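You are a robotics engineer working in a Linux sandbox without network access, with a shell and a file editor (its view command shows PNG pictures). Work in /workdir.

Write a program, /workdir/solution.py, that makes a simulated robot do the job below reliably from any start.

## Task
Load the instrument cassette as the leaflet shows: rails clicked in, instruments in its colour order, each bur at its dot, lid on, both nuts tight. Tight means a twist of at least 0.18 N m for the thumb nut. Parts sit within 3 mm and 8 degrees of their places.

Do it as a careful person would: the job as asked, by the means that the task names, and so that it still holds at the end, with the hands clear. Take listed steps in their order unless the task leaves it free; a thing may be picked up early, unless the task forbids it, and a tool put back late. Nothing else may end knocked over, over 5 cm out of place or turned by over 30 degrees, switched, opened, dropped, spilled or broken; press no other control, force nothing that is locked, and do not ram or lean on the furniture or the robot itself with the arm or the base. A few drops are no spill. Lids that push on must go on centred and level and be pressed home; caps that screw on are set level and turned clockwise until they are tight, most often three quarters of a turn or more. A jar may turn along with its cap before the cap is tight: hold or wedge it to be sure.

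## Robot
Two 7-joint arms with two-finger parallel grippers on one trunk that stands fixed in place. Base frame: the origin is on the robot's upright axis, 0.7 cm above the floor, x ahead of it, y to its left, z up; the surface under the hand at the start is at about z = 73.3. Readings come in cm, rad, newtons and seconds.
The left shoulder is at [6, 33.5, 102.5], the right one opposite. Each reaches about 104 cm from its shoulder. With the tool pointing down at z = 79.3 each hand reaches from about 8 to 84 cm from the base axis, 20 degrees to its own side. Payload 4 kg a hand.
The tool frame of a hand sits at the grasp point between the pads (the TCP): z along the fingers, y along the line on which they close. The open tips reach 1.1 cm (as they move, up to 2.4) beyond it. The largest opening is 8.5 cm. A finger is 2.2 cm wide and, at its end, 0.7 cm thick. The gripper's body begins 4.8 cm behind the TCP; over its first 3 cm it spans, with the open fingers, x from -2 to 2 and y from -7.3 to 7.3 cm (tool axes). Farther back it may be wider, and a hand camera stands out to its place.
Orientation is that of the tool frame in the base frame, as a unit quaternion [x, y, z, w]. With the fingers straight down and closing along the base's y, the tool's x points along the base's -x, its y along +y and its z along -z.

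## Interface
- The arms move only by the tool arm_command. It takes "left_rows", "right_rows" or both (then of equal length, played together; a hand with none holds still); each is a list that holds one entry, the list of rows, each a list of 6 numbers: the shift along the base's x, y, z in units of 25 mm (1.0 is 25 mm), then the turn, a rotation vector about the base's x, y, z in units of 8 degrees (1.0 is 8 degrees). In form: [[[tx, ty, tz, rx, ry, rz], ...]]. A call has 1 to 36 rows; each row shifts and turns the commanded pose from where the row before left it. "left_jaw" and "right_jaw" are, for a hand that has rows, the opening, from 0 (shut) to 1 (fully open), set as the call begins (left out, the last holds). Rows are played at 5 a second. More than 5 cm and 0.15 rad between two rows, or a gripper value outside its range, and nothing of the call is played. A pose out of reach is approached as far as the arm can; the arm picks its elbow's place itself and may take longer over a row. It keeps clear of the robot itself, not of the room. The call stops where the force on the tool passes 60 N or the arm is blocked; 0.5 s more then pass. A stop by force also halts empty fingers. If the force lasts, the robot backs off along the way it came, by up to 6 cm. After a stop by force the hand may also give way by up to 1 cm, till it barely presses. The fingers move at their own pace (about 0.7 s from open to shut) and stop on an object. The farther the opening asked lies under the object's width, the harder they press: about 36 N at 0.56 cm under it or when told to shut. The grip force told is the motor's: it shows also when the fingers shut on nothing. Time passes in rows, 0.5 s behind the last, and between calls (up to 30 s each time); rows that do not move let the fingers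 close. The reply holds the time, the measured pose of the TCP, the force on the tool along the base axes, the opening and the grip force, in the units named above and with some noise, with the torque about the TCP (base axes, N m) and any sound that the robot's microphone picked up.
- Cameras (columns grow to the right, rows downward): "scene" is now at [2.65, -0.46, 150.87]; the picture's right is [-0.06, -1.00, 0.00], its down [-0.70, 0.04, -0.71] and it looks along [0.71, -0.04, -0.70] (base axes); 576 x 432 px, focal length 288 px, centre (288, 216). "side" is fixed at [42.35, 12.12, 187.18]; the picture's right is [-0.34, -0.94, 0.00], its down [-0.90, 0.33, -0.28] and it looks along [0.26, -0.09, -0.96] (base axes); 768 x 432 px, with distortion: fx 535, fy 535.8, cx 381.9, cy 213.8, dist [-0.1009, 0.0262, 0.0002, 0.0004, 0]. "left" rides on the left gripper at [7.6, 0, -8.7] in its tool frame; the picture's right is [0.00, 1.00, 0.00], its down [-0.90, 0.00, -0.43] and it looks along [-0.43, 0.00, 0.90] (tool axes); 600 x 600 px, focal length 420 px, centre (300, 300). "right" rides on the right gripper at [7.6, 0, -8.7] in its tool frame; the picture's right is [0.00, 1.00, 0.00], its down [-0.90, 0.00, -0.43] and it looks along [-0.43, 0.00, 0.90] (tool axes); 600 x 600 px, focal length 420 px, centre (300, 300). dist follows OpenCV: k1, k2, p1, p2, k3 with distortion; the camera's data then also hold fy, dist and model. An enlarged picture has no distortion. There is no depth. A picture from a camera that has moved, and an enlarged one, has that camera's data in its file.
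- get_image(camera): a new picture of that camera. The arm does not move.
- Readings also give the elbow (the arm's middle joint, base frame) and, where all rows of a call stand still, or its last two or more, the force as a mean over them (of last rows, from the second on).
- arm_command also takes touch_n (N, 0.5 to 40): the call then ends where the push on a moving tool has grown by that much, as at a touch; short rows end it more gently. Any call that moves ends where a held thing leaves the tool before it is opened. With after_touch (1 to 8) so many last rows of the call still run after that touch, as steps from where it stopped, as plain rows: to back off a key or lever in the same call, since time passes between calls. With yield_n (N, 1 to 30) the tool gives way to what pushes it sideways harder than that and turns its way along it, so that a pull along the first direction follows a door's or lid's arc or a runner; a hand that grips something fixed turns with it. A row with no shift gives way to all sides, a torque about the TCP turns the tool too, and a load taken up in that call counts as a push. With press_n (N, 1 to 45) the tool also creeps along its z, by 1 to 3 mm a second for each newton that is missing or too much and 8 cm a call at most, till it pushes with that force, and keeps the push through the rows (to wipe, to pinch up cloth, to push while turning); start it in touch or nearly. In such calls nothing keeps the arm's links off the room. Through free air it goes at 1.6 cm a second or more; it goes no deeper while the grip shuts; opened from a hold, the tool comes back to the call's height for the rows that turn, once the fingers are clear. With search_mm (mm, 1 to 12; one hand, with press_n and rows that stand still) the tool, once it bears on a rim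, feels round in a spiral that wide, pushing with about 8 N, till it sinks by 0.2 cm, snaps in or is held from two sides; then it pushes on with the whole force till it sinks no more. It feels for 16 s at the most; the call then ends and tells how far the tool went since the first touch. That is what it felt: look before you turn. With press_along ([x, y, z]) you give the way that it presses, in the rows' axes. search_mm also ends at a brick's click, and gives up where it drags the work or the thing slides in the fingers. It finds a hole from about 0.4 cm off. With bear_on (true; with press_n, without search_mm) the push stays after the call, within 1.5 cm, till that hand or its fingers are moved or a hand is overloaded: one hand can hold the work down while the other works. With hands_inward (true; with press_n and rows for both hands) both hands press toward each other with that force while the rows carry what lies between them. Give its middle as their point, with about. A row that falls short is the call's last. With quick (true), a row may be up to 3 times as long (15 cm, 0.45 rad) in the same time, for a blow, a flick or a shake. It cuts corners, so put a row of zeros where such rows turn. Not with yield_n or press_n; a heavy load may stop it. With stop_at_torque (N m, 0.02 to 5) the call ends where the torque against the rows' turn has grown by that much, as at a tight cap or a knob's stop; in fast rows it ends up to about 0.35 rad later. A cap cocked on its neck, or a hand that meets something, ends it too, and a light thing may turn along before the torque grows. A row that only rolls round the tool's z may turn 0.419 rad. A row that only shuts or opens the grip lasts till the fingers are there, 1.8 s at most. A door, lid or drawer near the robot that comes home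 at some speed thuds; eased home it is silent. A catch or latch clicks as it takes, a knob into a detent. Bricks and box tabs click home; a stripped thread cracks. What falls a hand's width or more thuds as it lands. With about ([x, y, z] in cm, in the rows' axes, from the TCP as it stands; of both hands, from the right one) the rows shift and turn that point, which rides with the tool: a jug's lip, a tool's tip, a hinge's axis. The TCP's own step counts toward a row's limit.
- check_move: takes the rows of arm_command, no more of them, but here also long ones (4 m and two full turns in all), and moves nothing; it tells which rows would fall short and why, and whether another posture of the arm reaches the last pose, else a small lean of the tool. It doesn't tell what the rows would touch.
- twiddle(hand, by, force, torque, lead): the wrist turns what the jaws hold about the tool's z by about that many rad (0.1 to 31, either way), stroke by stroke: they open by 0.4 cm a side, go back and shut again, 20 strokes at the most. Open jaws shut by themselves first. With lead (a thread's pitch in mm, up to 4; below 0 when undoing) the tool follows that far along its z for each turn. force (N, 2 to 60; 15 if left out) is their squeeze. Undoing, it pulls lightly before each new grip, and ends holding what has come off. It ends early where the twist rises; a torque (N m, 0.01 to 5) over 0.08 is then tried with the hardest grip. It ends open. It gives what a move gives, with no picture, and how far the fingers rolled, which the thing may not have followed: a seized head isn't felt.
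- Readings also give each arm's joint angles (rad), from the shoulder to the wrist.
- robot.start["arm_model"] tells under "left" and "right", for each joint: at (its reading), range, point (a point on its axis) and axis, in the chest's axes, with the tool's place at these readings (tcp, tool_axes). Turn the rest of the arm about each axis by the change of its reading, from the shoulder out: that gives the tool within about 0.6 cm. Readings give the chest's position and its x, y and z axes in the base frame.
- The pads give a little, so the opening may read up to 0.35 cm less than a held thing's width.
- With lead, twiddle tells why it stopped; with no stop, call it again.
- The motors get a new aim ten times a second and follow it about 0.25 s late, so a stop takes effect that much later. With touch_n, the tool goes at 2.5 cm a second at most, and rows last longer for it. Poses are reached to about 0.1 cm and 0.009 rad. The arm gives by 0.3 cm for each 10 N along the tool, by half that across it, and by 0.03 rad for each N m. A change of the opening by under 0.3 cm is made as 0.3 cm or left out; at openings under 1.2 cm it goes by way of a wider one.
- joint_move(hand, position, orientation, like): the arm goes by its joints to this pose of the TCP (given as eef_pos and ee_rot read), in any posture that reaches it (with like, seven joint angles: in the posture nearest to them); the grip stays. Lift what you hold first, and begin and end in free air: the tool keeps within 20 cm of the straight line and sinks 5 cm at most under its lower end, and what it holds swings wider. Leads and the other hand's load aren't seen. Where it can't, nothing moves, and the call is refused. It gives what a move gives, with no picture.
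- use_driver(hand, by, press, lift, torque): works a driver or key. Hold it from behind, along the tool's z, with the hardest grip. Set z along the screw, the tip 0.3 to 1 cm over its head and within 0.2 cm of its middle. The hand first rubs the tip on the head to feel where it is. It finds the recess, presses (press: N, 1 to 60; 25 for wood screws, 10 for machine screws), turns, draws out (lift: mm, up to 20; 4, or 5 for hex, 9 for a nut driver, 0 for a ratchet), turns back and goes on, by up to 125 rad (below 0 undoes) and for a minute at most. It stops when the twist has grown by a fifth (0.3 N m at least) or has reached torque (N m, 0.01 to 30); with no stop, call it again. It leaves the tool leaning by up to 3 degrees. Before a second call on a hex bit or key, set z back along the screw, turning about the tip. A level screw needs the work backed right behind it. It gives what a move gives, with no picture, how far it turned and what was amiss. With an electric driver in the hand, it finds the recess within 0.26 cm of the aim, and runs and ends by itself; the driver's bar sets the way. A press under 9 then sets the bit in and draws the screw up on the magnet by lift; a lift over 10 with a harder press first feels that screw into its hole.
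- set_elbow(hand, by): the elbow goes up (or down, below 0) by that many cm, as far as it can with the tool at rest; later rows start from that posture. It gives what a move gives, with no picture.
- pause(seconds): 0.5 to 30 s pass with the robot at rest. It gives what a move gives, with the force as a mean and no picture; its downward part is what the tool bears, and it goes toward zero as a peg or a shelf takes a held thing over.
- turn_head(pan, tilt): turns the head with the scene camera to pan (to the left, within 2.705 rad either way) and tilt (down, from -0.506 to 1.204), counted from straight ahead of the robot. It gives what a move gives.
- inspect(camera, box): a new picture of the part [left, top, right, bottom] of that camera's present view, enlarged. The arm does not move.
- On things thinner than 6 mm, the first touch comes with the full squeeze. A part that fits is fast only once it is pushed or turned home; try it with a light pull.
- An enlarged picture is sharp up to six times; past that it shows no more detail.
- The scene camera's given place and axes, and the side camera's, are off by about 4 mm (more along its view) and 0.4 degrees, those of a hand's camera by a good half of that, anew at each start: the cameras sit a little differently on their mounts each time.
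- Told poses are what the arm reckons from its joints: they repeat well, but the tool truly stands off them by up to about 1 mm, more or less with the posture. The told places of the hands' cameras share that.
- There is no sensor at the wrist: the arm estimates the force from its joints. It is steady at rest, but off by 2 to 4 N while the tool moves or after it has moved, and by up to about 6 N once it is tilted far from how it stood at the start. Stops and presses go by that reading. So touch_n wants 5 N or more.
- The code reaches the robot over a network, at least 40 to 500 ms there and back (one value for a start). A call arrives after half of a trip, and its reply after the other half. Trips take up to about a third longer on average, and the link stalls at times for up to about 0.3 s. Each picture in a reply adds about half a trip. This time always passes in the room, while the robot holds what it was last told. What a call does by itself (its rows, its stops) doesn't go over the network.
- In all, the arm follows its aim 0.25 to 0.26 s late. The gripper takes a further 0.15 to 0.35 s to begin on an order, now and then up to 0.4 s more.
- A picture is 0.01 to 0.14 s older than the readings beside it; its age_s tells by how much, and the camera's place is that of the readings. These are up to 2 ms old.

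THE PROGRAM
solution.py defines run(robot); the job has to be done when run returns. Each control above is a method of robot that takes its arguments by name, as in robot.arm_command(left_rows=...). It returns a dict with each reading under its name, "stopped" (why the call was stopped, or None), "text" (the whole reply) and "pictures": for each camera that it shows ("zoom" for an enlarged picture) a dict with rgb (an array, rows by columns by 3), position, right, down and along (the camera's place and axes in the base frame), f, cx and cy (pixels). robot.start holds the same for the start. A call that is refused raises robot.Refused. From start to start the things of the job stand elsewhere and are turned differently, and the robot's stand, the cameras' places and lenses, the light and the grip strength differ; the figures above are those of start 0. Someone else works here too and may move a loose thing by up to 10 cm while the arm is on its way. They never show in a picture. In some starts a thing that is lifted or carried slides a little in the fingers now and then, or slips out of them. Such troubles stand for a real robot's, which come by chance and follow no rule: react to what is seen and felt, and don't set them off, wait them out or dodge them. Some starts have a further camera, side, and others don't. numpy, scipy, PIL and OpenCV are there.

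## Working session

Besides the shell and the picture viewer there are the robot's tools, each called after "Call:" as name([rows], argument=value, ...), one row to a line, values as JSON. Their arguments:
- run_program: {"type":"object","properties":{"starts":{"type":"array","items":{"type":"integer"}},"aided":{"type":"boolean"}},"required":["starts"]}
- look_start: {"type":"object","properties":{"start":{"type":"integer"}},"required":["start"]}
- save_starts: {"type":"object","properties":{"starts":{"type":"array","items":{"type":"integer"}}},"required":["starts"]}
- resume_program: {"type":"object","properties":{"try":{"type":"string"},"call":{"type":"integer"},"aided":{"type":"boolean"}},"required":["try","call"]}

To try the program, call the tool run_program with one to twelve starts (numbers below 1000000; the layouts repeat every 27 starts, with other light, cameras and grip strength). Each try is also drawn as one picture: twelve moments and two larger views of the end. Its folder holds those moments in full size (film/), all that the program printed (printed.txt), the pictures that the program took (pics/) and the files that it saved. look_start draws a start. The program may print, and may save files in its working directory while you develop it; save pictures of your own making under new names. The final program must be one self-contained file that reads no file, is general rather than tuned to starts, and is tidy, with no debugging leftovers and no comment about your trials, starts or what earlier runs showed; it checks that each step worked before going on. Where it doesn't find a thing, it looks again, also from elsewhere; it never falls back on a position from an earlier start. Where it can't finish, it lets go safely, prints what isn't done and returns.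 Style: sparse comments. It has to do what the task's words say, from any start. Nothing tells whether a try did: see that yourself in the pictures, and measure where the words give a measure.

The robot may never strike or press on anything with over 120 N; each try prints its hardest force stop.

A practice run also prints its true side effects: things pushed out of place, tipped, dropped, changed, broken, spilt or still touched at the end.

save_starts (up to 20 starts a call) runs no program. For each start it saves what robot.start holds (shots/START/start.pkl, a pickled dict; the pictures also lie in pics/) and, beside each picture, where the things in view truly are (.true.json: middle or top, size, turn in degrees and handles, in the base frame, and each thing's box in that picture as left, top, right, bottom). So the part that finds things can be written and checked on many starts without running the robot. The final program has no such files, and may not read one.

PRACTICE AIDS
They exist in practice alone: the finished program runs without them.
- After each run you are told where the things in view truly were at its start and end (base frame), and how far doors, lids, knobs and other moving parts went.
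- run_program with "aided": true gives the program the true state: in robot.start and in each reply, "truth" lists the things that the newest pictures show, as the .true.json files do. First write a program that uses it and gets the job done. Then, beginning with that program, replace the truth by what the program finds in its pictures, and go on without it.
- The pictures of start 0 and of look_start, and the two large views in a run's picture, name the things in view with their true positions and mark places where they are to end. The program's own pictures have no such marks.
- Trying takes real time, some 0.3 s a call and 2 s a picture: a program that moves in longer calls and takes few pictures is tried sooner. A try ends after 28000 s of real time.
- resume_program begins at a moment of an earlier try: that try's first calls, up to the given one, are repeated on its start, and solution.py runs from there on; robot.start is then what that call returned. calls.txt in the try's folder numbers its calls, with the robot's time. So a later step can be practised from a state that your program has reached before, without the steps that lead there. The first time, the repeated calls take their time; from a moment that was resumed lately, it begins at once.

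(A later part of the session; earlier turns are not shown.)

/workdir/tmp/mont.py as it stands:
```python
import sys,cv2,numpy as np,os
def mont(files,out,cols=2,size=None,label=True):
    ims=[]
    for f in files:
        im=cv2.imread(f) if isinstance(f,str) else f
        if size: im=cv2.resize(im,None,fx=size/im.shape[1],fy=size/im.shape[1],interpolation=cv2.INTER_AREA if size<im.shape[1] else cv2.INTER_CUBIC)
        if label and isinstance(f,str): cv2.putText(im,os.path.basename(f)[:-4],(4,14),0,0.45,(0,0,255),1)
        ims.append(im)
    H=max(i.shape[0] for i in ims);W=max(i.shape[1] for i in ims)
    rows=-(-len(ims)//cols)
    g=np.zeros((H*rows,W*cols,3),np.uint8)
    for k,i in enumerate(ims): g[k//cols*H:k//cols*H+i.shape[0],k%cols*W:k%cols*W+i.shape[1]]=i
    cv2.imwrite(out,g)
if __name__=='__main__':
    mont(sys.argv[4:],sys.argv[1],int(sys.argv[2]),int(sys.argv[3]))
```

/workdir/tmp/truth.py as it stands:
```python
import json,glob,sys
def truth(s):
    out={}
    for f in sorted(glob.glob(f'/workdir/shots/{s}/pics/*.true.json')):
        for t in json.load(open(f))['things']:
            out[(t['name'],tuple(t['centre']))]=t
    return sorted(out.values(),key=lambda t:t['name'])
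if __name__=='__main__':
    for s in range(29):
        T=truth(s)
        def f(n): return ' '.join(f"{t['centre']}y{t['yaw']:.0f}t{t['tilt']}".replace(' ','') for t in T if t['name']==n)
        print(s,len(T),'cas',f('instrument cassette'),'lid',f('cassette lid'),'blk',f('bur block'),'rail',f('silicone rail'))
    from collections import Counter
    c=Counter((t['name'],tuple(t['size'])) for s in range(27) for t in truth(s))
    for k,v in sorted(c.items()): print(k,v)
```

```bash
cd /workdir && cat src/g_plan.py src/h_job.py exp/dev.py tmp/lg.sh
```

```text
# ---------------------------------------------------------------- choosing grasps

MARGIN, HOVER, RELEASE = .12, 2.5, .4


@dataclass
class Plan:
    cost: float
    arm: Arm
    grasp: np.void
    tool: np.ndarray                              # where the hand takes the part
    goal: np.ndarray                              # where the part goes
    final: bool = True                            # whether that is its seat


class Planner:
    def __init__(self, cell, part):
        self.cell, self.part = cell, part
        self.obstacles = cell.obstacles(part, cell.cassette if part.snug else None)

    def clear(self, tools, opening, margin=MARGIN):
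        hand, tools = gripper(opening), raised(tools, MARGIN + .01)
        free = hand.lowest(tools) > self.cell.table + margin
        for obstacle in self.obstacles:
            free[free] = hand.gap(tools[free], *obstacle) > margin
        return free

    @staticmethod
    def effort(arm, tools):
        lean = np.degrees(np.arccos(np.clip(-tools[:, 2, 2], -1, 1)))
        effort = (lean / 55) ** 4 + np.maximum(0, -arm.side * tools[:, 1, 3] / 25) ** 2
        possible = (lean < 72) & (norm(arm.wrist(tools), axis=1) < FARTHEST)
        effort[~possible] = np.inf
        effort[possible] += arm.posture(tools[possible])[1]
        return effort

    def picks(self, arm, pose):
        """The grasps by which the arm can take the part at that pose, each as deep as it goes."""
        table = self.part.grasps.copy()
        tools = pose @ table['pose']
        table['cost'] += self.effort(arm, tools) + 8 * tools[:, 2, 1] ** 2
        pending, done = np.isfinite(table['cost']) & (abs(tools[:, 2, 1]) < .6), np.zeros(len(table), bool)
        for share in (0, .25, .5, .75, 1):
            for opening in np.unique(table['opening'][pending]):
                tried = np.flatnonzero(pending & (table['opening'] == opening))
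                higher = raised(tools[tried], share * table['give'][tried])
                free = self.clear(higher, opening)
                table['pose'][tried[free]] = inv(pose) @ higher[free]
                table['cost'][tried[free]] += 2 * share ** 2
                pending[tried[free]], done[tried[free]] = False, True
        return table[done]

    def carry(self, arm, pose, picks, goals, coaxial=False):
        """The best way of taking the part by one of the picks and letting go of it at one of the goals."""
        if coaxial:
            picks = picks[picks['pose'][:, 2, 2] < -.999]
        pick, goal = every(np.arange(len(picks)), np.arange(len(goals)))
        tools = goals[goal] @ picks['pose'][pick]
        costs = picks['cost'][pick] + self.effort(arm, tools)
        order = np.argsort(costs)[:np.isfinite(costs).sum()]
        for first in range(0, len(order), 40):
            batch = order[first:first + 40]
            widths, free = picks['width'][pick[batch]], np.zeros(len(batch), bool)
            for width in np.unique(widths):
                free[widths == width] = self.clear(tools[batch[widths == width]], width + RELEASE)
            if free.any():
                i = batch[free][0]
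                return Plan(costs[i], arm, picks[pick[i]], pose @ picks['pose'][pick[i]], goals[goal[i]])
        return None

    def direct(self, pose):
        """The best plan that takes the part from that pose to its seat."""
        part = self.part
        goals = raised(self.cell.cassette.pose @ part.seat, part.let_go) @ part.symmetries
        plans = [self.carry(arm, pose, self.picks(arm, pose), goals, isinstance(part, Nut)) for arm in self.cell.arms]
        return min(filter(None, plans), key=lambda plan: plan.cost, default=None)

    def free_places(self):
        """Bare places of the table in front of the work, nearest first."""
        cell, radius = self.cell, self.part.shape.radius
        front = min(board.centre[0] for board in cell.boards) - 16 - radius
        x, y = every((front, front - 3), cell.cassette.centre[1] + np.arange(-30, 31, 10))
        places = shift(x, y, cell.table)
        room = Shape((None, box(radius + 1, radius + 1, (0, 3))))
        for obstacle in cell.obstacles(self.part):
            places = places[room.gap(places, *obstacle) > 0]
        places = places[np.unique(places[:, 1, 3], return_index=True)[1]]
        return sorted(places, key=lambda place: apart(place, self.part.pose)[0] + apart(place, cell.cassette.pose)[0])

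    def staged(self, pose):
        """The best plan that puts the part down where it can then be taken to its seat."""
        part, best = self.part, None
        picks = [(arm, self.picks(arm, pose)) for arm in self.cell.arms]
        for place in self.free_places():
            for (rank, rest), yaw in itertools.product(enumerate(part.rests), ALL_ROUND[::3]):
                resting = turn('z', yaw) @ rest @ shift(*-part.shape.middle)
                resting = place @ raised(resting, -part.shape.lowest(resting))
                goals = resting @ (part.symmetries if isinstance(part, Round) else np.eye(4)[None])
                plans = [self.carry(arm, pose, table, raised(goals, .05)) for arm, table in picks]
                plan = min(filter(None, plans), key=lambda plan: plan.cost, default=None)
                if plan and (not best or plan.cost + rank < best.cost):
                    onward = self.direct(resting)
                    plan.cost, plan.final = plan.cost + rank + 2 + (onward.cost if onward else 50), False
                    best = plan if not best or plan.cost < best.cost else best
            if best and best.cost < 50:
                break
        return best

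    def best(self):
        plans = [self.direct(self.part.pose)]
        if not plans[0] or plans[0].cost > 4:
            plans.append(self.staged(self.part.pose))
        if not any(plans):
            raise Setback(f'there is no way to grip the {self.part.name}')
        return min(filter(None, plans), key=lambda plan: plan.cost)


# ---------------------------------------------------------------- the job

ATTEMPTS = 4


class Job:
    def __init__(self, robot):
        self.cell = Cell(robot)
        self.troubles = (Setback, robot.Refused)

    def take(self, part, plan):
        cell, arm, grasp = self.cell, plan.arm, plan.grasp
        arm.travel(raised(plan.tool, HOVER), max(grasp['opening'], 3.5))
        view = arm.camera.look(part.centre, 2 * part.shape.radius + 3)
        if part is cell.lid:
            pose = fit_grid(view, part.pose, LID_TOP)
            share = pose is not None
        else:
            pose, share = fit(part.shape, part.pose, [view], (.2, .2, .03, 0, 0, 1.5), shift(*part.centre),
                              cell.obstacles(part, *cell.burs) if isinstance(part, Round) and part.pose[2, 2] > .9 else ())
        if share < .55:
            raise Setback(f'the {part.name} is no longer where it was')
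        part.pose = pose
        tool = pose @ grasp['pose']
        arm.move(raised(tool, 1.5), pace=.3, **arm.jaw(grasp['opening']))
        arm.push(raised(tool, -.1), pace=.3, touch_n=8)
        if arm.tool[2, 3] - tool[2, 3] > .3:
            raise Setback(f'the fingers met something on the way to the {part.name}')
        arm.set_opening(0)
        if abs(arm.opening - grasp['width'] + .1) > .35:
            raise Setback(f'the fingers did not close on the {part.name}')
        arm.held, arm.grip = part, inv(arm.tool) @ pose
        arm.move(raised(tool, 1.5), pace=.4)

    def put_down(self, arm, goal):
        tool = goal @ inv(arm.grip)
        arm.travel(raised(tool, 1.5))
        arm.push(raised(tool, -.25), pace=.3, touch_n=8)
        self.let_go(arm)

    @staticmethod
    def let_go(arm):
        arm.held.pose, arm.held = arm.tool @ arm.grip, None
        arm.set_opening(arm.opening + RELEASE)
        arm.move(raised(arm.aim, 2), pace=.5)
        arm.rise()

    def views_of(self, part, pose, arm):
        """Views of the part by both hands, brought into line by the thing that it goes on."""
        cell, base = self.cell, self.cell.base_of(part)
        views = []
        for eye in (arm, arm.other):
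            motion = cell.register(eye, base)
            if motion is None:
                continue
            if eye is arm:
                seen = inv(motion) @ base.pose
                cell.move_work(inv(motion) @ cell.cassette.pose)
                motion = base.pose @ inv(seen)
            views.append(eye.camera.look(apply(pose, [part.shape.middle])[0], 2 * part.shape.radius + 3).moved(motion))
        if not views:
            raise Setback(f'the {base.name} is not in sight')
        return views

    def measure_grip(self, arm, motion):
        """Finds how the part sits in the fingers."""
        cell, part = self.cell, arm.held
        pose = arm.tool @ arm.grip
        if part is cell.lid:
            pose = fit_grid(arm.other.camera.look(pose[:3, 3] + LID_TOP * UP, 26).moved(motion), pose, LID_TOP)
        else:
            views, blockers = self.views_of(part, pose, arm), cell.obstacles()
            fits = [fit(part.shape, pose, views, (.2, .1, .2, 1.5, 4, 1.5), arm.tool @ shift(0, 0, 2), blockers)]
            if fits[0][1] < .85:
                fits += [fit(part.shape, pose, views, (.5, .15, .5, 3, 15, 3), arm.tool @ shift(0, 0, 2), blockers)
                         for _ in range(2)]
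            pose, share = max(fits, key=lambda result: result[1])
            pose = pose if share > .5 else None
        if pose is None:
            raise Setback(f'the {part.name} cannot be made out in the fingers')
        arm.grip = inv(arm.tool) @ pose

    def insert(self, part, plan):
        cell, arm = self.cell, plan.arm
        seat = inv(cell.cassette.pose) @ raised(plan.goal, -part.let_go)

        def tool_at(height):
            return raised(cell.cassette.pose @ seat, height) @ inv(arm.grip)

        def height():
            return arm.tool[2, 3] - tool_at(0)[2, 3]

        motion = cell.register(arm.other, cell.base_of(part))
        if motion is None and part is cell.lid:
            raise Setback('the cassette is not in sight')
        arm.travel(tool_at(part.entry + 1))
        for _ in range(3):
            self.measure_grip(arm, motion)
            if not Planner(cell, part).clear(tool_at(part.let_go)[None], arm.opening, -.1)[0]:
                raise Setback(f'the {part.name} has slid in the fingers')
            arm.move(tool_at(part.entry + .6), pace=.3)
            arm.move(tool_at(part.entry + .25), pace=.2)
            inside = max(part.entry - .5, -.1)
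            arm.push(tool_at(inside), pace=.12)
            for radius in (.12, .25):
                if height() > max(inside, 0) + .27:
                    arm.push(*shift(*lathe((-.05, radius), sides=8).T) @ arm.aim, arm.aim, pace=.1)
            if height() < max(inside, 0) + .27:
                break
            arm.move(tool_at(part.entry + 1), pace=.4)
        else:
            raise Setback(f'the {part.name} does not go into its seat')
        arm.push(tool_at(part.let_go or -.2), pace=.15)
        if isinstance(part, Nut):
            self.tighten(arm)
        elif not part.let_go:
            arm.press(part.force)
        self.let_go(arm)

    def tighten(self, arm):
        for _ in range(4):
            reply = self.cell.call('twiddle', hand=arm.name, by=20, lead=1., torque=.25, force=25)
            if 'tight' in reply['text'] or 'twist' in reply['text']:
                break
        arm.aim = arm.tool

    def push_home(self, part, arm):
        """Presses on the part's top with shut fingers."""
        top = part.shape.points[:, 2].max()
        for x in part.press_at:
            table = from_above(0, 0, top, 0, places=(x,), yaws=ALL_ROUND if isinstance(part, Round) else (0, 180))
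            tools = part.pose @ table['pose']
            costs = table['cost'] + Planner.effort(arm, tools) + apart(tools, arm.aim)[1] / 200
            tool = tools[np.argmin(costs + 5 * ~Planner(self.cell, part).clear(raised(tools, -part.let_go), 0))]
            arm.travel(raised(tool, 1), 0)
            arm.push(raised(tool, -.2), pace=.3)
            arm.press(part.force)
            arm.rise()

    def check(self, part, arm):
        """How far the part still stands above its seat, or None if it is not in it."""
        cell = self.cell
        if part is cell.lid:
            return 0
        views = self.views_of(part, cell.seat_of(part), arm)
        pose, share = fit(part.shape, raised(cell.seat_of(part), .1), views, (.1, .1, .25, 1.5, 1.5, .5),
                          blockers=cell.obstacles(part))
        aside, above, angle = cell.offset(part, pose)
        if share < .5 or aside > .3 or angle > 7:
            return None
        part.pose = pose
        return above

    def secure(self, part, arm):
        """Pushes a part that is in its seat home, if it is not yet; tells whether it is."""
        for _ in range(3):
            above = self.check(part, arm)
            if self.cell.clicked or above is None:
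                return self.cell.clicked
            if above < .2 and not part.clicks or isinstance(part, Nut):
                return True
            self.push_home(part, arm)
        return False

    def load(self, part):
        """Takes the part to its seat, or a stage nearer to it; tells whether it is there."""
        cell = self.cell
        if part.seat is None:
            cell.read_dots()
        cell.locate(part)
        if np.less(cell.offset(part, part.pose), (.6, part.entry + .3, 10)).all():
            if self.secure(part, cell.nearest_arm(part.centre)):
                return True
        plan = Planner(cell, part).best()
        if not plan.final:
            self.take(part, plan)
            self.put_down(plan.arm, plan.goal)
            return False
        hover = raised(plan.goal, part.entry + 1 - part.let_go)
        cell.post_watcher(plan.arm, np.array([plan.tool, hover @ plan.grasp['pose']]), part, hover)
        self.take(part, plan)
        self.insert(part, plan)
        return self.secure(part, plan.arm)

    def set_aside(self, arm):
        """Lays what the hand holds on a bare place the way it lay before, or else back where it was."""
        part = arm.held
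        lying = turn('z', ALL_ROUND) @ shift(*-part.centre) @ part.pose
        lying = raised(lying, -np.minimum(part.shape.lowest(lying), gripper(arm.opening).lowest(lying @ inv(arm.grip))))
        goals = np.concatenate([[part.pose], *(place @ lying for place in Planner(self.cell, part).free_places())])
        tools = goals @ inv(arm.grip)
        costs = Planner.effort(arm, tools) + np.dot((.02, .005), apart(tools, arm.aim))
        self.put_down(arm, goals[np.argmin(np.r_[20, costs[1:]])])

    def free_hands(self):
        for arm in self.cell.arms:
            if arm.held and arm.opening < .15:
                fallen = arm.tool @ arm.grip
                arm.held.pose, arm.held = raised(fallen, self.cell.table + .5 - arm.held.shape.lowest(fallen)), None
            if arm.held:
                self.set_aside(arm)
            elif gripper(arm.opening).lowest(arm.tool) < self.cell.travel_height - 2:
                arm.set_opening(arm.opening + RELEASE)
                arm.rise()

    def work(self):
        cell = self.cell
        cell.survey()
        for part in cell.parts:
            cell.clicked, doubt = False, False
            for _ in range(ATTEMPTS):
                try:
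                    if doubt:
                        self.free_hands()
                        cell.move_work(cell.find_cassette(cell.nearest_arm(cell.cassette.centre), cell.cassette.pose))
                    part.seated, doubt = self.load(part), False
                except self.troubles as trouble:
                    print(f'{part.name}: {trouble}'[:90])
                    doubt = True
                if part.seated:
                    part.pose = cell.seat_of(part)
                    break
            else:
                self.free_hands()
                if part not in cell.burs:
                    return


def run(robot):
    Job(robot).work()


import pickle, time, traceback, functools
OUT = open('out.txt', 'w'); LOG = []; FITS = []; TRUTH = {}; DEPTH = [0]; NPIC = [0]
np.set_printoptions(precision=2, suppress=True, linewidth=200)
def say(*a): print(' ' * DEPTH[0], *a, file=OUT, flush=True)
def vec(T): return None if T is None else ' '.join(f'{x:.2f}' for x in T[:3, 3]) + ' |' + ' '.join(f'{x:.1f}' for x in Rotation.from_matrix(T[:3, :3]).as_euler('xyz', degrees=True))
import warnings; warnings.filterwarnings('ignore', 'Gimbal')
def short(a):
    if isinstance(a, np.ndarray) and a.shape == (4, 4): return '<' + vec(a) + '>'
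    if isinstance(a, Plan): return f"Plan({a.arm.name} c{a.cost:.1f} w{a.grasp['width']:.1f} g<{vec(a.grasp['pose'])}> t<{vec(a.tool)}> to<{vec(a.goal @ a.grasp['pose'])}>)"
    if hasattr(a, 'name'): return a.name
    if isinstance(a, View): return f'V{a.id}'
    if isinstance(a, (list, tuple)): return '[' + ','.join(map(short, a[:4])) + ']'
    if isinstance(a, (float, np.floating)): return f'{a:.2f}'
    return str(a)[:50].replace('\n', '')
def rel(c, h):
    a = c.arms[h == 'right']
    if a.held is None or a.held.seat is None: return ''
    X = inv(c.cassette.pose @ a.held.seat) @ a.tool @ a.grip
    return 'rel ' + vec(X) if norm(X[:3, 3]) < 5 else ''
_call = Cell.call
def call(s, name, **k):
    t = time.time(); r = _call(s, name, **k)
    T = {}
    for x in r.get('truth') or []: T.setdefault(x['name'], []).append(x)
    TRUTH.update(T)
    LOG.append((len(LOG) + 1, name, k, '', {a: b for a, b in s.readings.items() if a not in ('pictures', 'arm_model')}, time.time() - t))
    if name in ('inspect', 'get_image'): NPIC[0] += 1
    else:
        h = k.get('hand') or ('left' if 'left_rows' in k else 'right')
        ex = [l for l in r['text'].split('\n') if not l.startswith(('left_', 'right_', 'time', 'chest', 'head pan', 'left joints', 'right joints')) and 'mean' not in l]
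        say(f'  #{len(LOG)} {s.readings["time"]:.0f}s', h[0], *(f'{a.replace(h + "_", "")}={len(b[0]) if a.endswith("rows") else short(b)}' for a, b in k.items()), np.array(r.get(h + '_eef_pos')), 'F', np.array(r.get(h + '_contact_force')), 'w', r.get(h + '_gripper_width'), r.get(h + '_grip_force'), rel(s, h), *ex)
    return r
Cell.call = call
_vi = View.__init__
def vi(s, picture, white, *a): _vi(s, picture, white, *a); s.id = NPIC[0] - 1; s.white = white
View.__init__ = vi
def pack(v): return dict(id=v.id, white=v.white, pose=v.pose, blockers=[(b.pieces, p) for b, p in v.blockers])
_fit = fit
def fit(shape, pose, views, spread, axes=None, blockers=()):
    r = _fit(shape, pose, views, spread, axes, blockers)
    FITS.append(dict(call=len(LOG), shape=shape.pieces, pose=pose, views=[pack(v) for v in views], spread=spread, axes=axes, blockers=[(b.pieces, p) for b, p in blockers], out=r))
    say(f'    ~fit{len(FITS) - 1}', shape.pieces[0][0], short(views), short(r))
    return r
_fg = fit_grid
def fit_grid(view, pose, height, **k):
    r = _fg(view, pose, height, **k)
    FITS.append(dict(call=len(LOG), grid=height, pose=pose, views=[pack(view)], k=k, out=r))
    say(f'  grid{len(FITS) - 1}', short(view), short(r), '' if r is None else 'd' + short(inv(pose) @ r))
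    return r
def trace(cls, *names):
    for n in names:
        if not hasattr(cls, n): continue
        def w(f, n=n):
            @functools.wraps(f)
            def g(s, *a, **k):
                say('>', n, *(short(x) for x in a if hasattr(x, 'name'))); DEPTH[0] += 1; t = time.time()
                try: r = f(s, *a, **k)
                except Setback as e: say('!! Setback', e); raise
                finally: DEPTH[0] -= 1
                if r is not None: say('<', n, short(r), f'{time.time() - t:.1f}s')
                return r
            return g
        setattr(cls, n, w(getattr(cls, n)))
NAMES={'grey bur':'tapered bur','gold bur':'diamond bur','white bur':'ceramic bur','brown bur':'coarse sanding bur','pink bur':'fine sanding bur','black bur':'polishing bur','lid':'cassette lid','bur block':'bur block','red instrument':'blunt probe','yellow instrument':'small curette','green instrument':'groove file','purple instrument':'edge lifter','orange instrument':'packing spatula'}
trace(Cell, 'survey', 'examine', 'read_leaflet', 'read_dots', 'post_watcher')
trace(Planner, 'best')
trace(Cell, 'offset')
if 'Job' in globals(): trace(Job, *[n for n, f in vars(Job).items() if not n.startswith('_') and type(f).__name__ == 'function'])
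def dump():
    pickle.dump(LOG, open('log.pkl', 'wb')); pickle.dump(FITS, open('fits.pkl', 'wb'))
def guarded(f):
    def run(robot):
        try: f(robot)
        except Exception: say(traceback.format_exc()); print(traceback.format_exc()[-400:])
        finally: dump()
    return run
#!/bin/sh
# tmp/lg.sh run from to [width] [lines]: compact log
grep -v '~fit' runs/$1/out.txt | awk -v a="#$2 " -v n=$2 -v m=$3 'match($0,/^ *#[0-9]+ /){k=substr($0,index($0,"#")+1)+0; if(k>=n)p=1; if(k>m)exit} p{print}' | sed 's/  */ /g; s/the force on the tool changed by as much.*/TOUCH/; s/; the commanded pose.*//; s/stopped in row/STOP/; s/ *$//' | grep -v 'views_of\|free_hands' | uniq | cut -c1-${4:-170} | head -${5:-70}
```

```bash
cd /workdir && for s in 1 7 9; do echo == $s; grep -n '^ > load\|^> load\|!! Setback' runs/011_start$s/out.txt | sed 's/  */ /g' | awk '{k=$0; sub(/^[0-9]+:/,"",k); if(k!=p)print; p=k}' | cut -c1-90 | tail -42; done
```

```text
== 1
258: !! Setback stopped in row 3 (right hand): the held thing left the tool; the commanded
588: !! Setback there is no way to grip the grey bur
700: !! Setback the gold bur is not in sight
965: !! Setback the white bur is no longer where it was
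1148: !! Setback the pink bur is not in sight
1373: !! Setback the fingers met something on the way to the lid
== 7
271: !! Setback the left arm does not reach there
804: !! Setback there is no way to grip the gold bur
849: !! Setback the fingers did not close on the gold bur
868: !! Setback there is no way to grip the gold bur
1076: !! Setback the white bur is not in sight
1954: !! Setback the black bur is not in sight
2286: !! Setback the fingers met something on the way to the lid
== 9
579: !! Setback there is no way to grip the grey bur
669: !! Setback the fingers met something on the way to the gold bur
940: !! Setback there is no way to grip the pink bur
1083: !! Setback the right arm does not reach there
```

```bash
cd /workdir && ls tmp exp; ls runs/011_start7/; ls runs/011_start7/pics | wc -l; ls runs/011_start7/pics | head -8; cat tmp/ed.py; nproc
```

```text
exp:
base0.py
base1.py
core0.py
dev.py
dev0.py
e1.py

tmp:
cal.pkl
casPT.pkl
col.py
dv.py
ed.py
fake.py
g1.py
g2.py
g3.py
g4.py
g5.py
g6.py
g7.py
kin0.py
lg.sh
m.png
m2.png
mock.py
mont.py
out.txt
scenes0.png
scenes1.png
scenes2.png
t1.py
t2.py
t3.py
t4.py
t5.py
t6.py
t7.py
truth.py
tv.py
calls.txt
film
film.png
fits.pkl
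log.pkl
out.txt
pics
printed.txt
solution.py
930
000_left.json
000_left.png
000_right.json
000_right.png
000_scene.json
000_scene.png
000_side.json
000_side.png
def ed(path, *pairs):
    path='/workdir/'+path; s=open(path).read()
    for a,b in zip(pairs[::2],pairs[1::2]):
        assert s.count(a)==1,(path,s.count(a),a)
        s=s.replace(a,b)
    open(path,'w').write(s)
def cut(path,a,b,new):
    """replace from the start of a up to (not including) b; b=None -> end of file"""
    path='/workdir/'+path; s=open(path).read()
    assert s.count(a)==1,(path,s.count(a),a)
    i=s.index(a); j=len(s) if b is None else s.index(b,i+1)
    open(path,'w').write(s[:i]+new+s[j:])
2
```

```bash
cd /workdir && sed -n 560,700p runs/011_start1/out.txt | sed 's/  */ /g' | grep -v '^ #' | cut -c1-140 | head -70; cat tmp/tv.py | head -60
```

```text
 grid223 V110 <61.08 10.41 73.31 |0.2 0.1 11.8> d<-0.02 -0.00 0.00 |0.2 0.1 0.0>
 grid224 V112 <61.14 10.35 73.36 |0.1 0.0 11.7> d<0.06 -0.07 0.05 |0.1 0.0 -0.1>
 < views_of [V111,V113] 3.6s
 ~fit225 red [V111,V113] [<55.02 9.18 74.97 |0.6 -0.0 102.0>,0.97]
 > offset red instrument
 < offset [0.04,0.01,0.63] 0.0s
 < check 0.01 3.6s
 < secure True 3.6s
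 < load True 64.8s
 > load grey bur
 > read_dots
 ~fit226 blue [V114] [<66.87 11.19 73.77 |0.3 -0.1 101.9>,1.00]
 > examine grey bur
 ~fit227 grey [V115] [<72.80 -19.51 74.46 |0.2 89.8 104.8>,0.97]
 ~fit228 grey [V115] [<73.13 -20.94 74.96 |-179.0 84.4 -91.0>,0.39]
 ~fit229 grey [V115] [<73.37 -14.33 74.72 |-2.6 89.7 -94.9>,0.37]
 ~fit230 grey [V115] [<76.01 -16.21 74.87 |-177.6 88.0 87.6>,0.37]
 ~fit231 grey [V115,V116] [<72.80 -19.50 74.72 |-179.8 86.8 -75.2>,0.97]
 ~fit232 grey [V115,V116] [<73.11 -20.89 75.33 |1.0 89.6 89.0>,0.32]
 ~fit233 grey [V115,V116] [<72.96 -14.25 74.07 |180.0 86.5 82.5>,0.43]
 ~fit234 grey [V115,V116] [<75.91 -16.25 75.12 |-178.2 87.7 88.2>,0.37]
 < examine True 6.0s
 > offset grey bur
 < offset [35.17,0.68,93.21] 0.0s
 > best
 !! Setback there is no way to grip the grey bur
 !! Setback there is no way to grip the grey bur
 > free_hands
 grid235 V117 <61.17 10.33 73.34 |0.0 -0.0 11.8> d<0.08 -0.10 0.03 |0.0 -0.0 -0.0>
 > load grey bur
 > examine grey bur
 ~fit236 grey [V118] [<72.82 -19.50 74.42 |0.2 89.1 104.8>,0.97]
 ~fit237 grey [V118] [<73.17 -21.09 74.55 |4.4 89.4 93.1>,0.40]
 ~fit238 grey [V118] [<73.38 -14.26 74.83 |-2.9 89.1 -94.6>,0.39]
 ~fit239 grey [V118] [<76.00 -15.94 75.01 |2.4 89.8 -92.4>,0.35]
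 ~fit240 grey [V118,V119] [<72.82 -19.51 74.59 |-179.7 87.1 -75.3>,0.98]
 ~fit241 grey [V118,V119] [<73.20 -21.00 73.17 |177.1 85.4 -79.6>,0.45]
 ~fit242 grey [V118,V119] [<72.93 -14.21 73.97 |179.3 87.9 83.2>,0.47]
 ~fit243 grey [V118,V119] [<76.01 -15.89 74.93 |-177.7 89.7 87.7>,0.36]
 < examine True 5.1s
 > offset grey bur
 < offset [35.09,0.53,92.92] 0.0s
 > best
 !! Setback there is no way to grip the grey bur
 !! Setback there is no way to grip the grey bur
 > free_hands
 grid244 V120 <61.15 10.35 73.35 |0.1 0.0 11.8> d<-0.02 0.03 0.01 |0.1 0.0 0.0>
 > load grey bur
 > examine grey bur
 ~fit245 grey [V121] [<72.80 -19.53 74.27 |0.2 89.2 104.8>,0.99]
 ~fit246 grey [V121] [<73.37 -14.40 74.70 |-2.6 89.2 -94.9>,0.37]
 ~fit247 grey [V121] [<73.14 -20.87 74.66 |-178.9 88.4 -91.1>,0.41]
 ~fit248 grey [V121] [<73.05 -22.01 75.57 |-178.6 81.4 -91.4>,0.37]
 ~fit249 grey [V121,V122] [<72.79 -19.53 74.66 |-179.7 86.4 -75.3>,0.97]
 ~fit250 grey [V121,V122] [<72.89 -14.36 74.19 |179.1 86.7 83.4>,0.44]
 ~fit251 grey [V121,V122] [<72.72 -20.96 76.27 |-178.7 87.7 -91.3>,0.38]
 ~fit252 grey [V121,V122] [<72.85 -21.99 74.00 |178.1 89.1 -88.1>,0.43]
 < examine True 5.0s
 > offset grey bur
 < offset [35.13,0.58,93.61] 0.0s
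 > best
 !! Setback there is no way to grip the grey bur
 !! Setback there is no way to grip the grey bur
 > free_hands
 grid253 V123 <61.15 10.35 73.35 |0.1 -0.0 11.8> d<0.00 -0.01 -0.00 |0.1 -0.0 0.0>
 > load grey bur
 > examine grey bur
 ~fit254 grey [V124] [<72.80 -19.52 74.42 |-179.9 89.6 -75.1>,0.97]
 ~fit255 grey [V124] [<73.36 -14.44 74.76 |-2.5 87.2 -95.0>,0.39]
 ~fit256 grey [V124] [<73.12 -21.02 74.96 |-179.0 89.7 -91.0>,0.40]
import sys,time;sys.path.insert(0,'/workdir/tmp')
import dv
from dv import runpics,mont,stack,pickle,glob,os,json
from truth import truth
for f in 'a_geometry b_shapes c_vision d_arm'.split(): exec(open(f'/workdir/src/{f}.py').read())
def whiteof(p):
    a=p['rgb'].reshape(-1,3).astype(float); m=(a.max(1)-a.min(1)<.2*a.max(1))&(a.max(1)>100)
    return np.median(a[m],0)
def draw(view,items,blockers=(),size=None,crop=None):
    im=np.uint8(np.clip(view.rgb*180,0,255))[:,:,::-1].copy()
    for (shape,pose),col in zip(items,[(0,0,255),(0,255,0),(255,0,0)]*20):
        X,n,c=view.outline(shape,pose,blockers)
        for u in view.project(X): cv2.circle(im,tuple(np.int32(u.round())),1,col,-1)
    if crop:
        shape,pose=items[0]; u=view.project(apply(pose,shape.points)); c=(u.max(0)+u.min(0))/2; r=np.ptp(u,axis=0).max()*.6+10
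        im=cv2.resize(cv2.getRectSubPix(im,(int(2*r),)*2,tuple(map(float,c))),(crop,crop),interpolation=cv2.INTER_AREA)
    return im
def vec(T): return np.r_[T[:3,3],Rotation.from_matrix(T[:3,:3]).as_euler('xyz',degrees=True)].round(2)
def survey(s,run='008'):
    P=runpics(f'{run}_start{s}'); W={}
    for p in P:
        if p['tag'] in('cas','headall'): W[p['cam']]=whiteof(p)
    for p in P:
        h=p['cam']; p['tool']=None if h=='scene' else dv.tool(p['state'],h)
        p['v']=View(p,W[h],[] if h=='scene' else [(gripper(8.53),p['tool'])])
    return P
def pads(opening,r=.4,th=.67,hw=1.08):
    a=np.radians(np.linspace(0,90,5)); tip=fingertip(opening)
    prof=[(s*x,z) for s in(1,-1) for x,z in [*zip(hw-r+r*np.cos(a),tip-r+r*np.sin(a)),(hw,tip-3.75)]]
    return Shape(*(('any',np.array([(x,s*y,z) for x,z in prof for y in(opening/2+.02,opening/2+.02+th)])) for s in(1,-1)))
def csurvey(s,run='008'):
    P=survey(s,run); T={t['name']:t for t in truth(s%27)}
    t=[t for t in P[0]['state']['truth'] if t['name']=='instrument cassette'][0];G=shift(*t['centre'][:2],t['foot_top_z'][0])@turn('z',t['yaw']+90)
    for h in('left','right'):
        F=[p for p in P if p['cam']==h and p['tag']=='finger']; c=[p for p in P if p['cam']==h and p['tag']=='cas'][0]
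        for p in F: p['v'].blockers=[]
        tool=c['tool']; tip=apply(tool,[(0,0,1.)])[0]
        X,q=fit(pads(c['state'][h+'_gripper_width']),tool,[p['v'] for p in F],(.25,.25,.3,0,0,0))
        R1=tool@inv(X)@fit_grid(c['v'],G,.5)
        C=shift(*tip)@frame(Rotation.from_rotvec(np.cross(R1[:3,2],UP)),(0,0,0))@shift(*-tip)@tool@inv(X)
        M=inv(c['v'].pose)@C@c['v'].pose
        for p in P:
            if p['cam']==h: p['v'].pose=p['v'].pose@M
    return P,G
```

View /workdir/runs/011_start1/film.png

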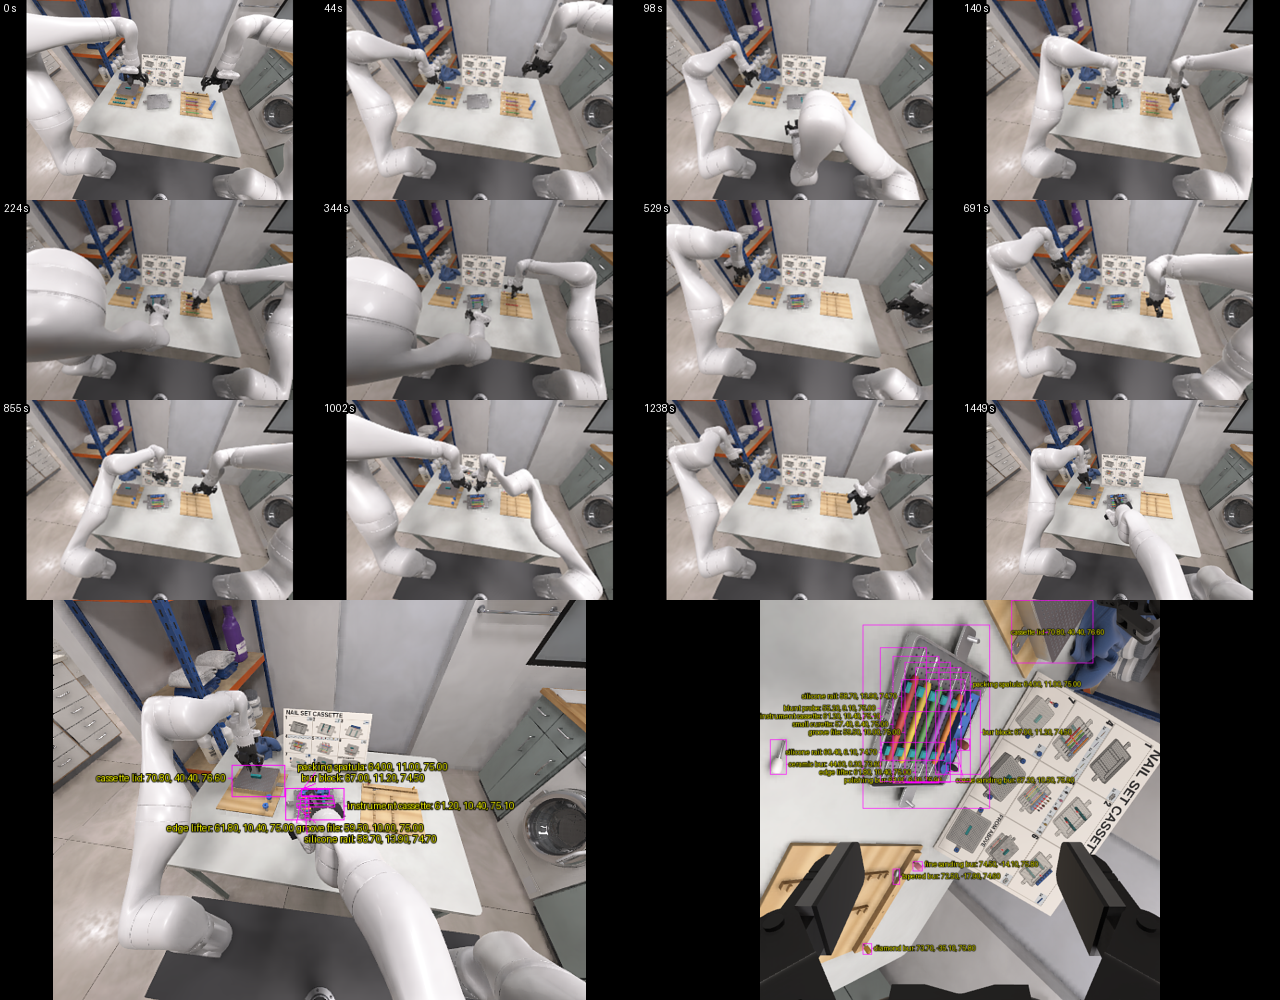

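```bash
cd /workdir && cat tmp/t7.py; grep -n "def runpics" -A14 tmp/dv.py; ls runs/011_start1/pics | sed -n '9,20p'; cat runs/011_start1/pics/002*.json | head -30
```

```text
exec(open('/workdir/tmp/tv.py').read())
ims=[]
for s in (0,2,14,18,22,26):
    P,G=csurvey(s)
    v=[p for p in P if p['tag']=='leaflet'][0]['v']
    foot=shift(*G[:3,3]+(24,0,.3))
    L=max([fit(LEAFLET,foot@shift(0,y,0)@turn('y',30),[v],(4,5,.1,0,1.5,6),foot) for y in(-5,0,5,10)],key=lambda r:r[1])[0]
    panel=L@shift(0,13.5,13)@turn('y',90)
    flat=v.flatten(panel,6,16); flat/=np.percentile(flat,80,axis=(0,1)).astype('f')
    hsv=cv2.cvtColor(flat,cv2.COLOR_RGB2HSV)
    ims.append(cv2.resize(np.uint8(np.clip(flat*220,0,255))[:,:,::-1],None,fx=2.5,fy=2.5))
    m=hsv[...,1]>.25
    print(s,np.histogram(((hsv[...,0]+20)%360-20)[m],bins=np.arange(-20,341,10))[0])
    for p in P:
        if 'block' in p['tag']:
            v=p['v'];t=[t for t in truth(s) if t['name']=='bur block'][0]
            X,q=max([fit(BLOCK,shift(*t['centre'])@turn('z',t['yaw']+a)@shift(0,0,-.75),[v],(.3,.3,.6,12,4,2)) for a in(0,180)],key=lambda r:r[1])
            o=[]
            for x in BLOCK_HOLES:
                d,b=[v.tint(q_,.2).ravel() for q_ in apply(X,[(x,.75,1.5),(x,-.7,1.5)])]
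                o.append(' '.join(f'{a:.2f}' for a in d/b[2]))
            print('  ',round(q,2),b.round(2),' | '.join(o))
mont(ims,'/workdir/tmp/m.png',3)
94:def runpics(run):
95-    L=pickle.load(open(f'runs/{run}/log.pkl','rb'))
96-    files=[f for f in sorted(glob.glob(f'runs/{run}/pics/*.png')) if not os.path.basename(f).startswith('000')]
97-    calls=[l for l in L if l[1] in('inspect','get_image')]
98-    out=[]
99-    for f,l in zip(files,calls):
100-        p=load(f);p['tag']=l[3];p['state']=l[4];p['cam']=l[2]['camera'];out.append(p)
101-    return out
102-def tool(st,h): return Tm(Rot.from_quat(st[h+'_ee_rot']).as_matrix(),st[h+'_eef_pos'])
103-def stack(rows,out='tmp/m.png'):
104-    rows=[np.hstack([cv2.copyMakeBorder(i,0,max(len(j) for j in r)-len(i),0,3,0) for i in r]) for r in rows]
105-    cv2.imwrite(out,np.vstack([cv2.copyMakeBorder(i,0,3,0,max(j.shape[1] for j in rows)-i.shape[1],0) for i in rows]))
005_scene.json
005_scene.png
006_zoom.json
006_zoom.png
008_left.json
008_left.png
009_zoom.json
009_zoom.png
010_zoom.json
010_zoom.png
013_left.json
013_left.pngcat: 'runs/011_start1/pics/002*.json': No such file or directory
```

```bash
cd /workdir && for s in 1 7 9; do echo == $s;  sed -n '1,/> load right rail/p' runs/011_start$s/out.txt | grep 'fit' | sed 's/  */ /g' | grep 'wood\|grey\|gold\|white\|brown\|pink\|black' | awk -F, '$NF+0>0.5' | cut -c1-100 | head -22; done
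```

```text
== 1
 ~fit6 wood [V5] [<65.49 40.54 73.41 |0.0 0.0 -2.7>,0.77]
 ~fit7 wood [V5] [<65.47 40.55 73.41 |0.0 0.0 -2.8>,0.79]
 ~fit47 wood [V9] [<62.41 -23.85 73.30 |0.0 0.0 -1.9>,0.77]
 ~fit48 wood [V9] [<62.35 -23.82 73.29 |0.0 0.0 -1.9>,0.76]
 ~fit63 grey [V10] [<63.21 -26.04 74.69 |179.9 89.8 -82.4>,0.78]
 ~fit64 grey [V10] [<72.79 -19.49 74.36 |-179.3 88.5 -75.7>,0.96]
 ~fit65 grey [V10] [<63.32 -21.05 74.55 |175.7 88.9 79.3>,0.61]
 ~fit66 grey [V10] [<81.08 -6.54 74.65 |179.6 84.4 90.4>,0.51]
 ~fit67 white [V10] [<81.32 -5.96 75.73 |-178.0 84.8 88.0>,0.54]
 ~fit68 white [V10] [<80.94 -11.94 74.07 |1.9 87.1 88.1>,0.65]
 ~fit69 white [V10] [<81.16 -6.89 75.97 |-178.3 85.6 88.3>,0.56]
 ~fit70 white [V10] [<76.48 -12.18 75.00 |-179.9 85.2 97.4>,0.55]
 ~fit71 brown [V10] [<73.97 -22.39 74.10 |-0.2 0.7 -1.9>,1.00]
 ~fit72 brown [V10] [<75.94 -19.57 74.13 |0.3 87.0 -112.8>,0.53]
 ~fit73 brown [V10] [<75.67 -25.06 74.02 |179.7 89.2 -74.7>,0.52]
 ~fit77 black [V10] [<73.86 -26.59 74.10 |-0.0 -0.1 -1.9>,1.00]
 ~fit78 black [V10] [<71.56 -27.29 74.35 |-178.8 87.7 -166.2>,0.64]
 ~fit79 black [V10] [<76.76 -27.21 74.27 |178.5 89.8 -13.5>,0.54]
 ~fit80 gold [V11] [<73.55 -34.88 74.11 |1.1 0.0 -1.9>,0.87]
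 ~fit81 black [V11] [<73.87 -26.57 74.07 |0.1 -0.5 -1.9>,1.00]
== 7
 ~fit6 wood [V5] [<73.27 39.47 74.69 |0.0 0.0 -3.4>,0.76]
 ~fit7 wood [V5] [<73.26 39.52 74.69 |0.0 0.0 -3.5>,0.76]
 ~fit55 wood [V9] [<68.15 -27.13 74.76 |0.0 0.0 -3.6>,0.79]
 ~fit56 wood [V9] [<68.24 -27.13 74.75 |0.0 0.0 -3.7>,0.79]
 ~fit70 grey [V10] [<80.11 -21.85 75.57 |0.1 -0.1 -3.7>,0.99]
 ~fit72 grey [V10] [<64.93 -29.58 75.82 |-177.4 85.3 -77.6>,0.73]
 ~fit73 grey [V10] [<74.83 -19.18 76.63 |0.4 87.8 -90.4>,0.59]
 ~fit74 grey [V10] [<82.50 -18.47 76.77 |0.1 89.3 -90.1>,0.54]
 ~fit75 white [V10] [<82.60 -19.53 75.42 |-2.6 85.4 -87.4>,0.65]
 ~fit76 white [V10] [<82.22 -18.38 76.11 |-4.2 83.7 -85.8>,0.77]
 ~fit77 white [V10] [<82.05 -24.21 76.14 |-0.8 89.7 75.8>,0.54]
 ~fit79 brown [V10] [<76.18 -19.48 76.25 |-177.8 88.4 87.8>,0.84]
 ~fit80 brown [V10] [<76.03 -24.77 75.88 |-179.7 89.4 -90.3>,0.62]
 ~fit81 black [V10] [<75.16 -23.04 75.35 |1.3 85.6 81.2>,0.52]
 ~fit82 gold [V11] [<80.62 -43.12 75.00 |1.6 87.1 163.4>,1.00]
 ~fit83 gold [V11] [<75.20 -41.07 76.03 |178.3 87.6 159.2>,0.77]
 ~fit86 white [V11] [<77.25 -41.15 76.04 |179.4 89.3 165.6>,0.68]
 ~fit87 white [V11] [<76.69 -42.31 75.91 |-178.7 88.0 163.7>,0.51]
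 ~fit88 white [V11] [<82.10 -23.46 75.90 |-0.1 89.6 -82.4>,0.52]
 ~fit89 white [V11] [<76.62 -41.10 75.62 |-0.5 89.3 -172.0>,0.58]
 ~fit90 black [V11] [<79.65 -30.24 75.40 |-0.3 -0.2 -3.7>,1.00]
== 9
 ~fit6 wood [V5] [<61.87 25.58 73.90 |0.0 0.0 -3.5>,0.74]
 ~fit7 wood [V5] [<61.86 25.62 73.92 |0.0 0.0 -3.5>,0.75]
 ~fit47 wood [V9] [<60.52 -35.61 73.89 |0.0 0.0 -1.6>,0.86]
 ~fit48 wood [V9] [<60.48 -35.55 73.82 |0.0 0.0 -1.5>,0.86]
 ~fit62 grey [V10] [<68.38 -26.55 75.73 |-179.7 85.7 112.2>,0.85]
 ~fit63 grey [V10] [<66.75 -30.61 74.96 |-176.5 85.5 94.0>,0.55]
 ~fit64 grey [V10] [<66.73 -32.09 74.59 |-176.6 86.9 94.1>,0.58]
 ~fit65 grey [V10] [<62.56 -32.10 74.66 |-0.2 89.6 -89.8>,0.62]
 ~fit66 white [V10] [<80.19 -20.53 74.87 |-3.1 86.1 10.6>,0.70]
 ~fit67 white [V10] [<68.33 -26.34 74.46 |1.4 89.2 -68.9>,0.68]
 ~fit68 white [V10] [<78.96 -20.56 75.80 |-0.1 88.7 7.6>,0.62]
 ~fit69 white [V10] [<74.39 -22.76 74.75 |179.2 89.6 -6.7>,0.67]
 ~fit70 brown [V10] [<72.10 -34.03 74.69 |0.4 0.1 -1.6>,1.00]
 ~fit71 brown [V10] [<73.82 -36.60 74.41 |-0.1 89.9 105.1>,0.54]
 ~fit74 pink [V10] [<71.14 -22.60 73.64 |-177.6 89.4 57.6>,0.94]
 ~fit75 pink [V10] [<67.84 -26.97 74.20 |-179.5 88.2 -128.0>,0.56]
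 ~fit76 black [V10] [<67.04 -31.80 74.61 |-176.3 88.8 108.8>,0.93]
 ~fit77 black [V10] [<67.59 -37.16 75.02 |0.8 88.8 89.2>,0.70]
 ~fit78 gold [V11] [<74.08 -51.65 74.57 |-0.3 87.3 90.3>,0.99]
 ~fit79 gold [V11] [<74.07 -46.20 74.80 |179.9 86.2 90.1>,0.87]
```

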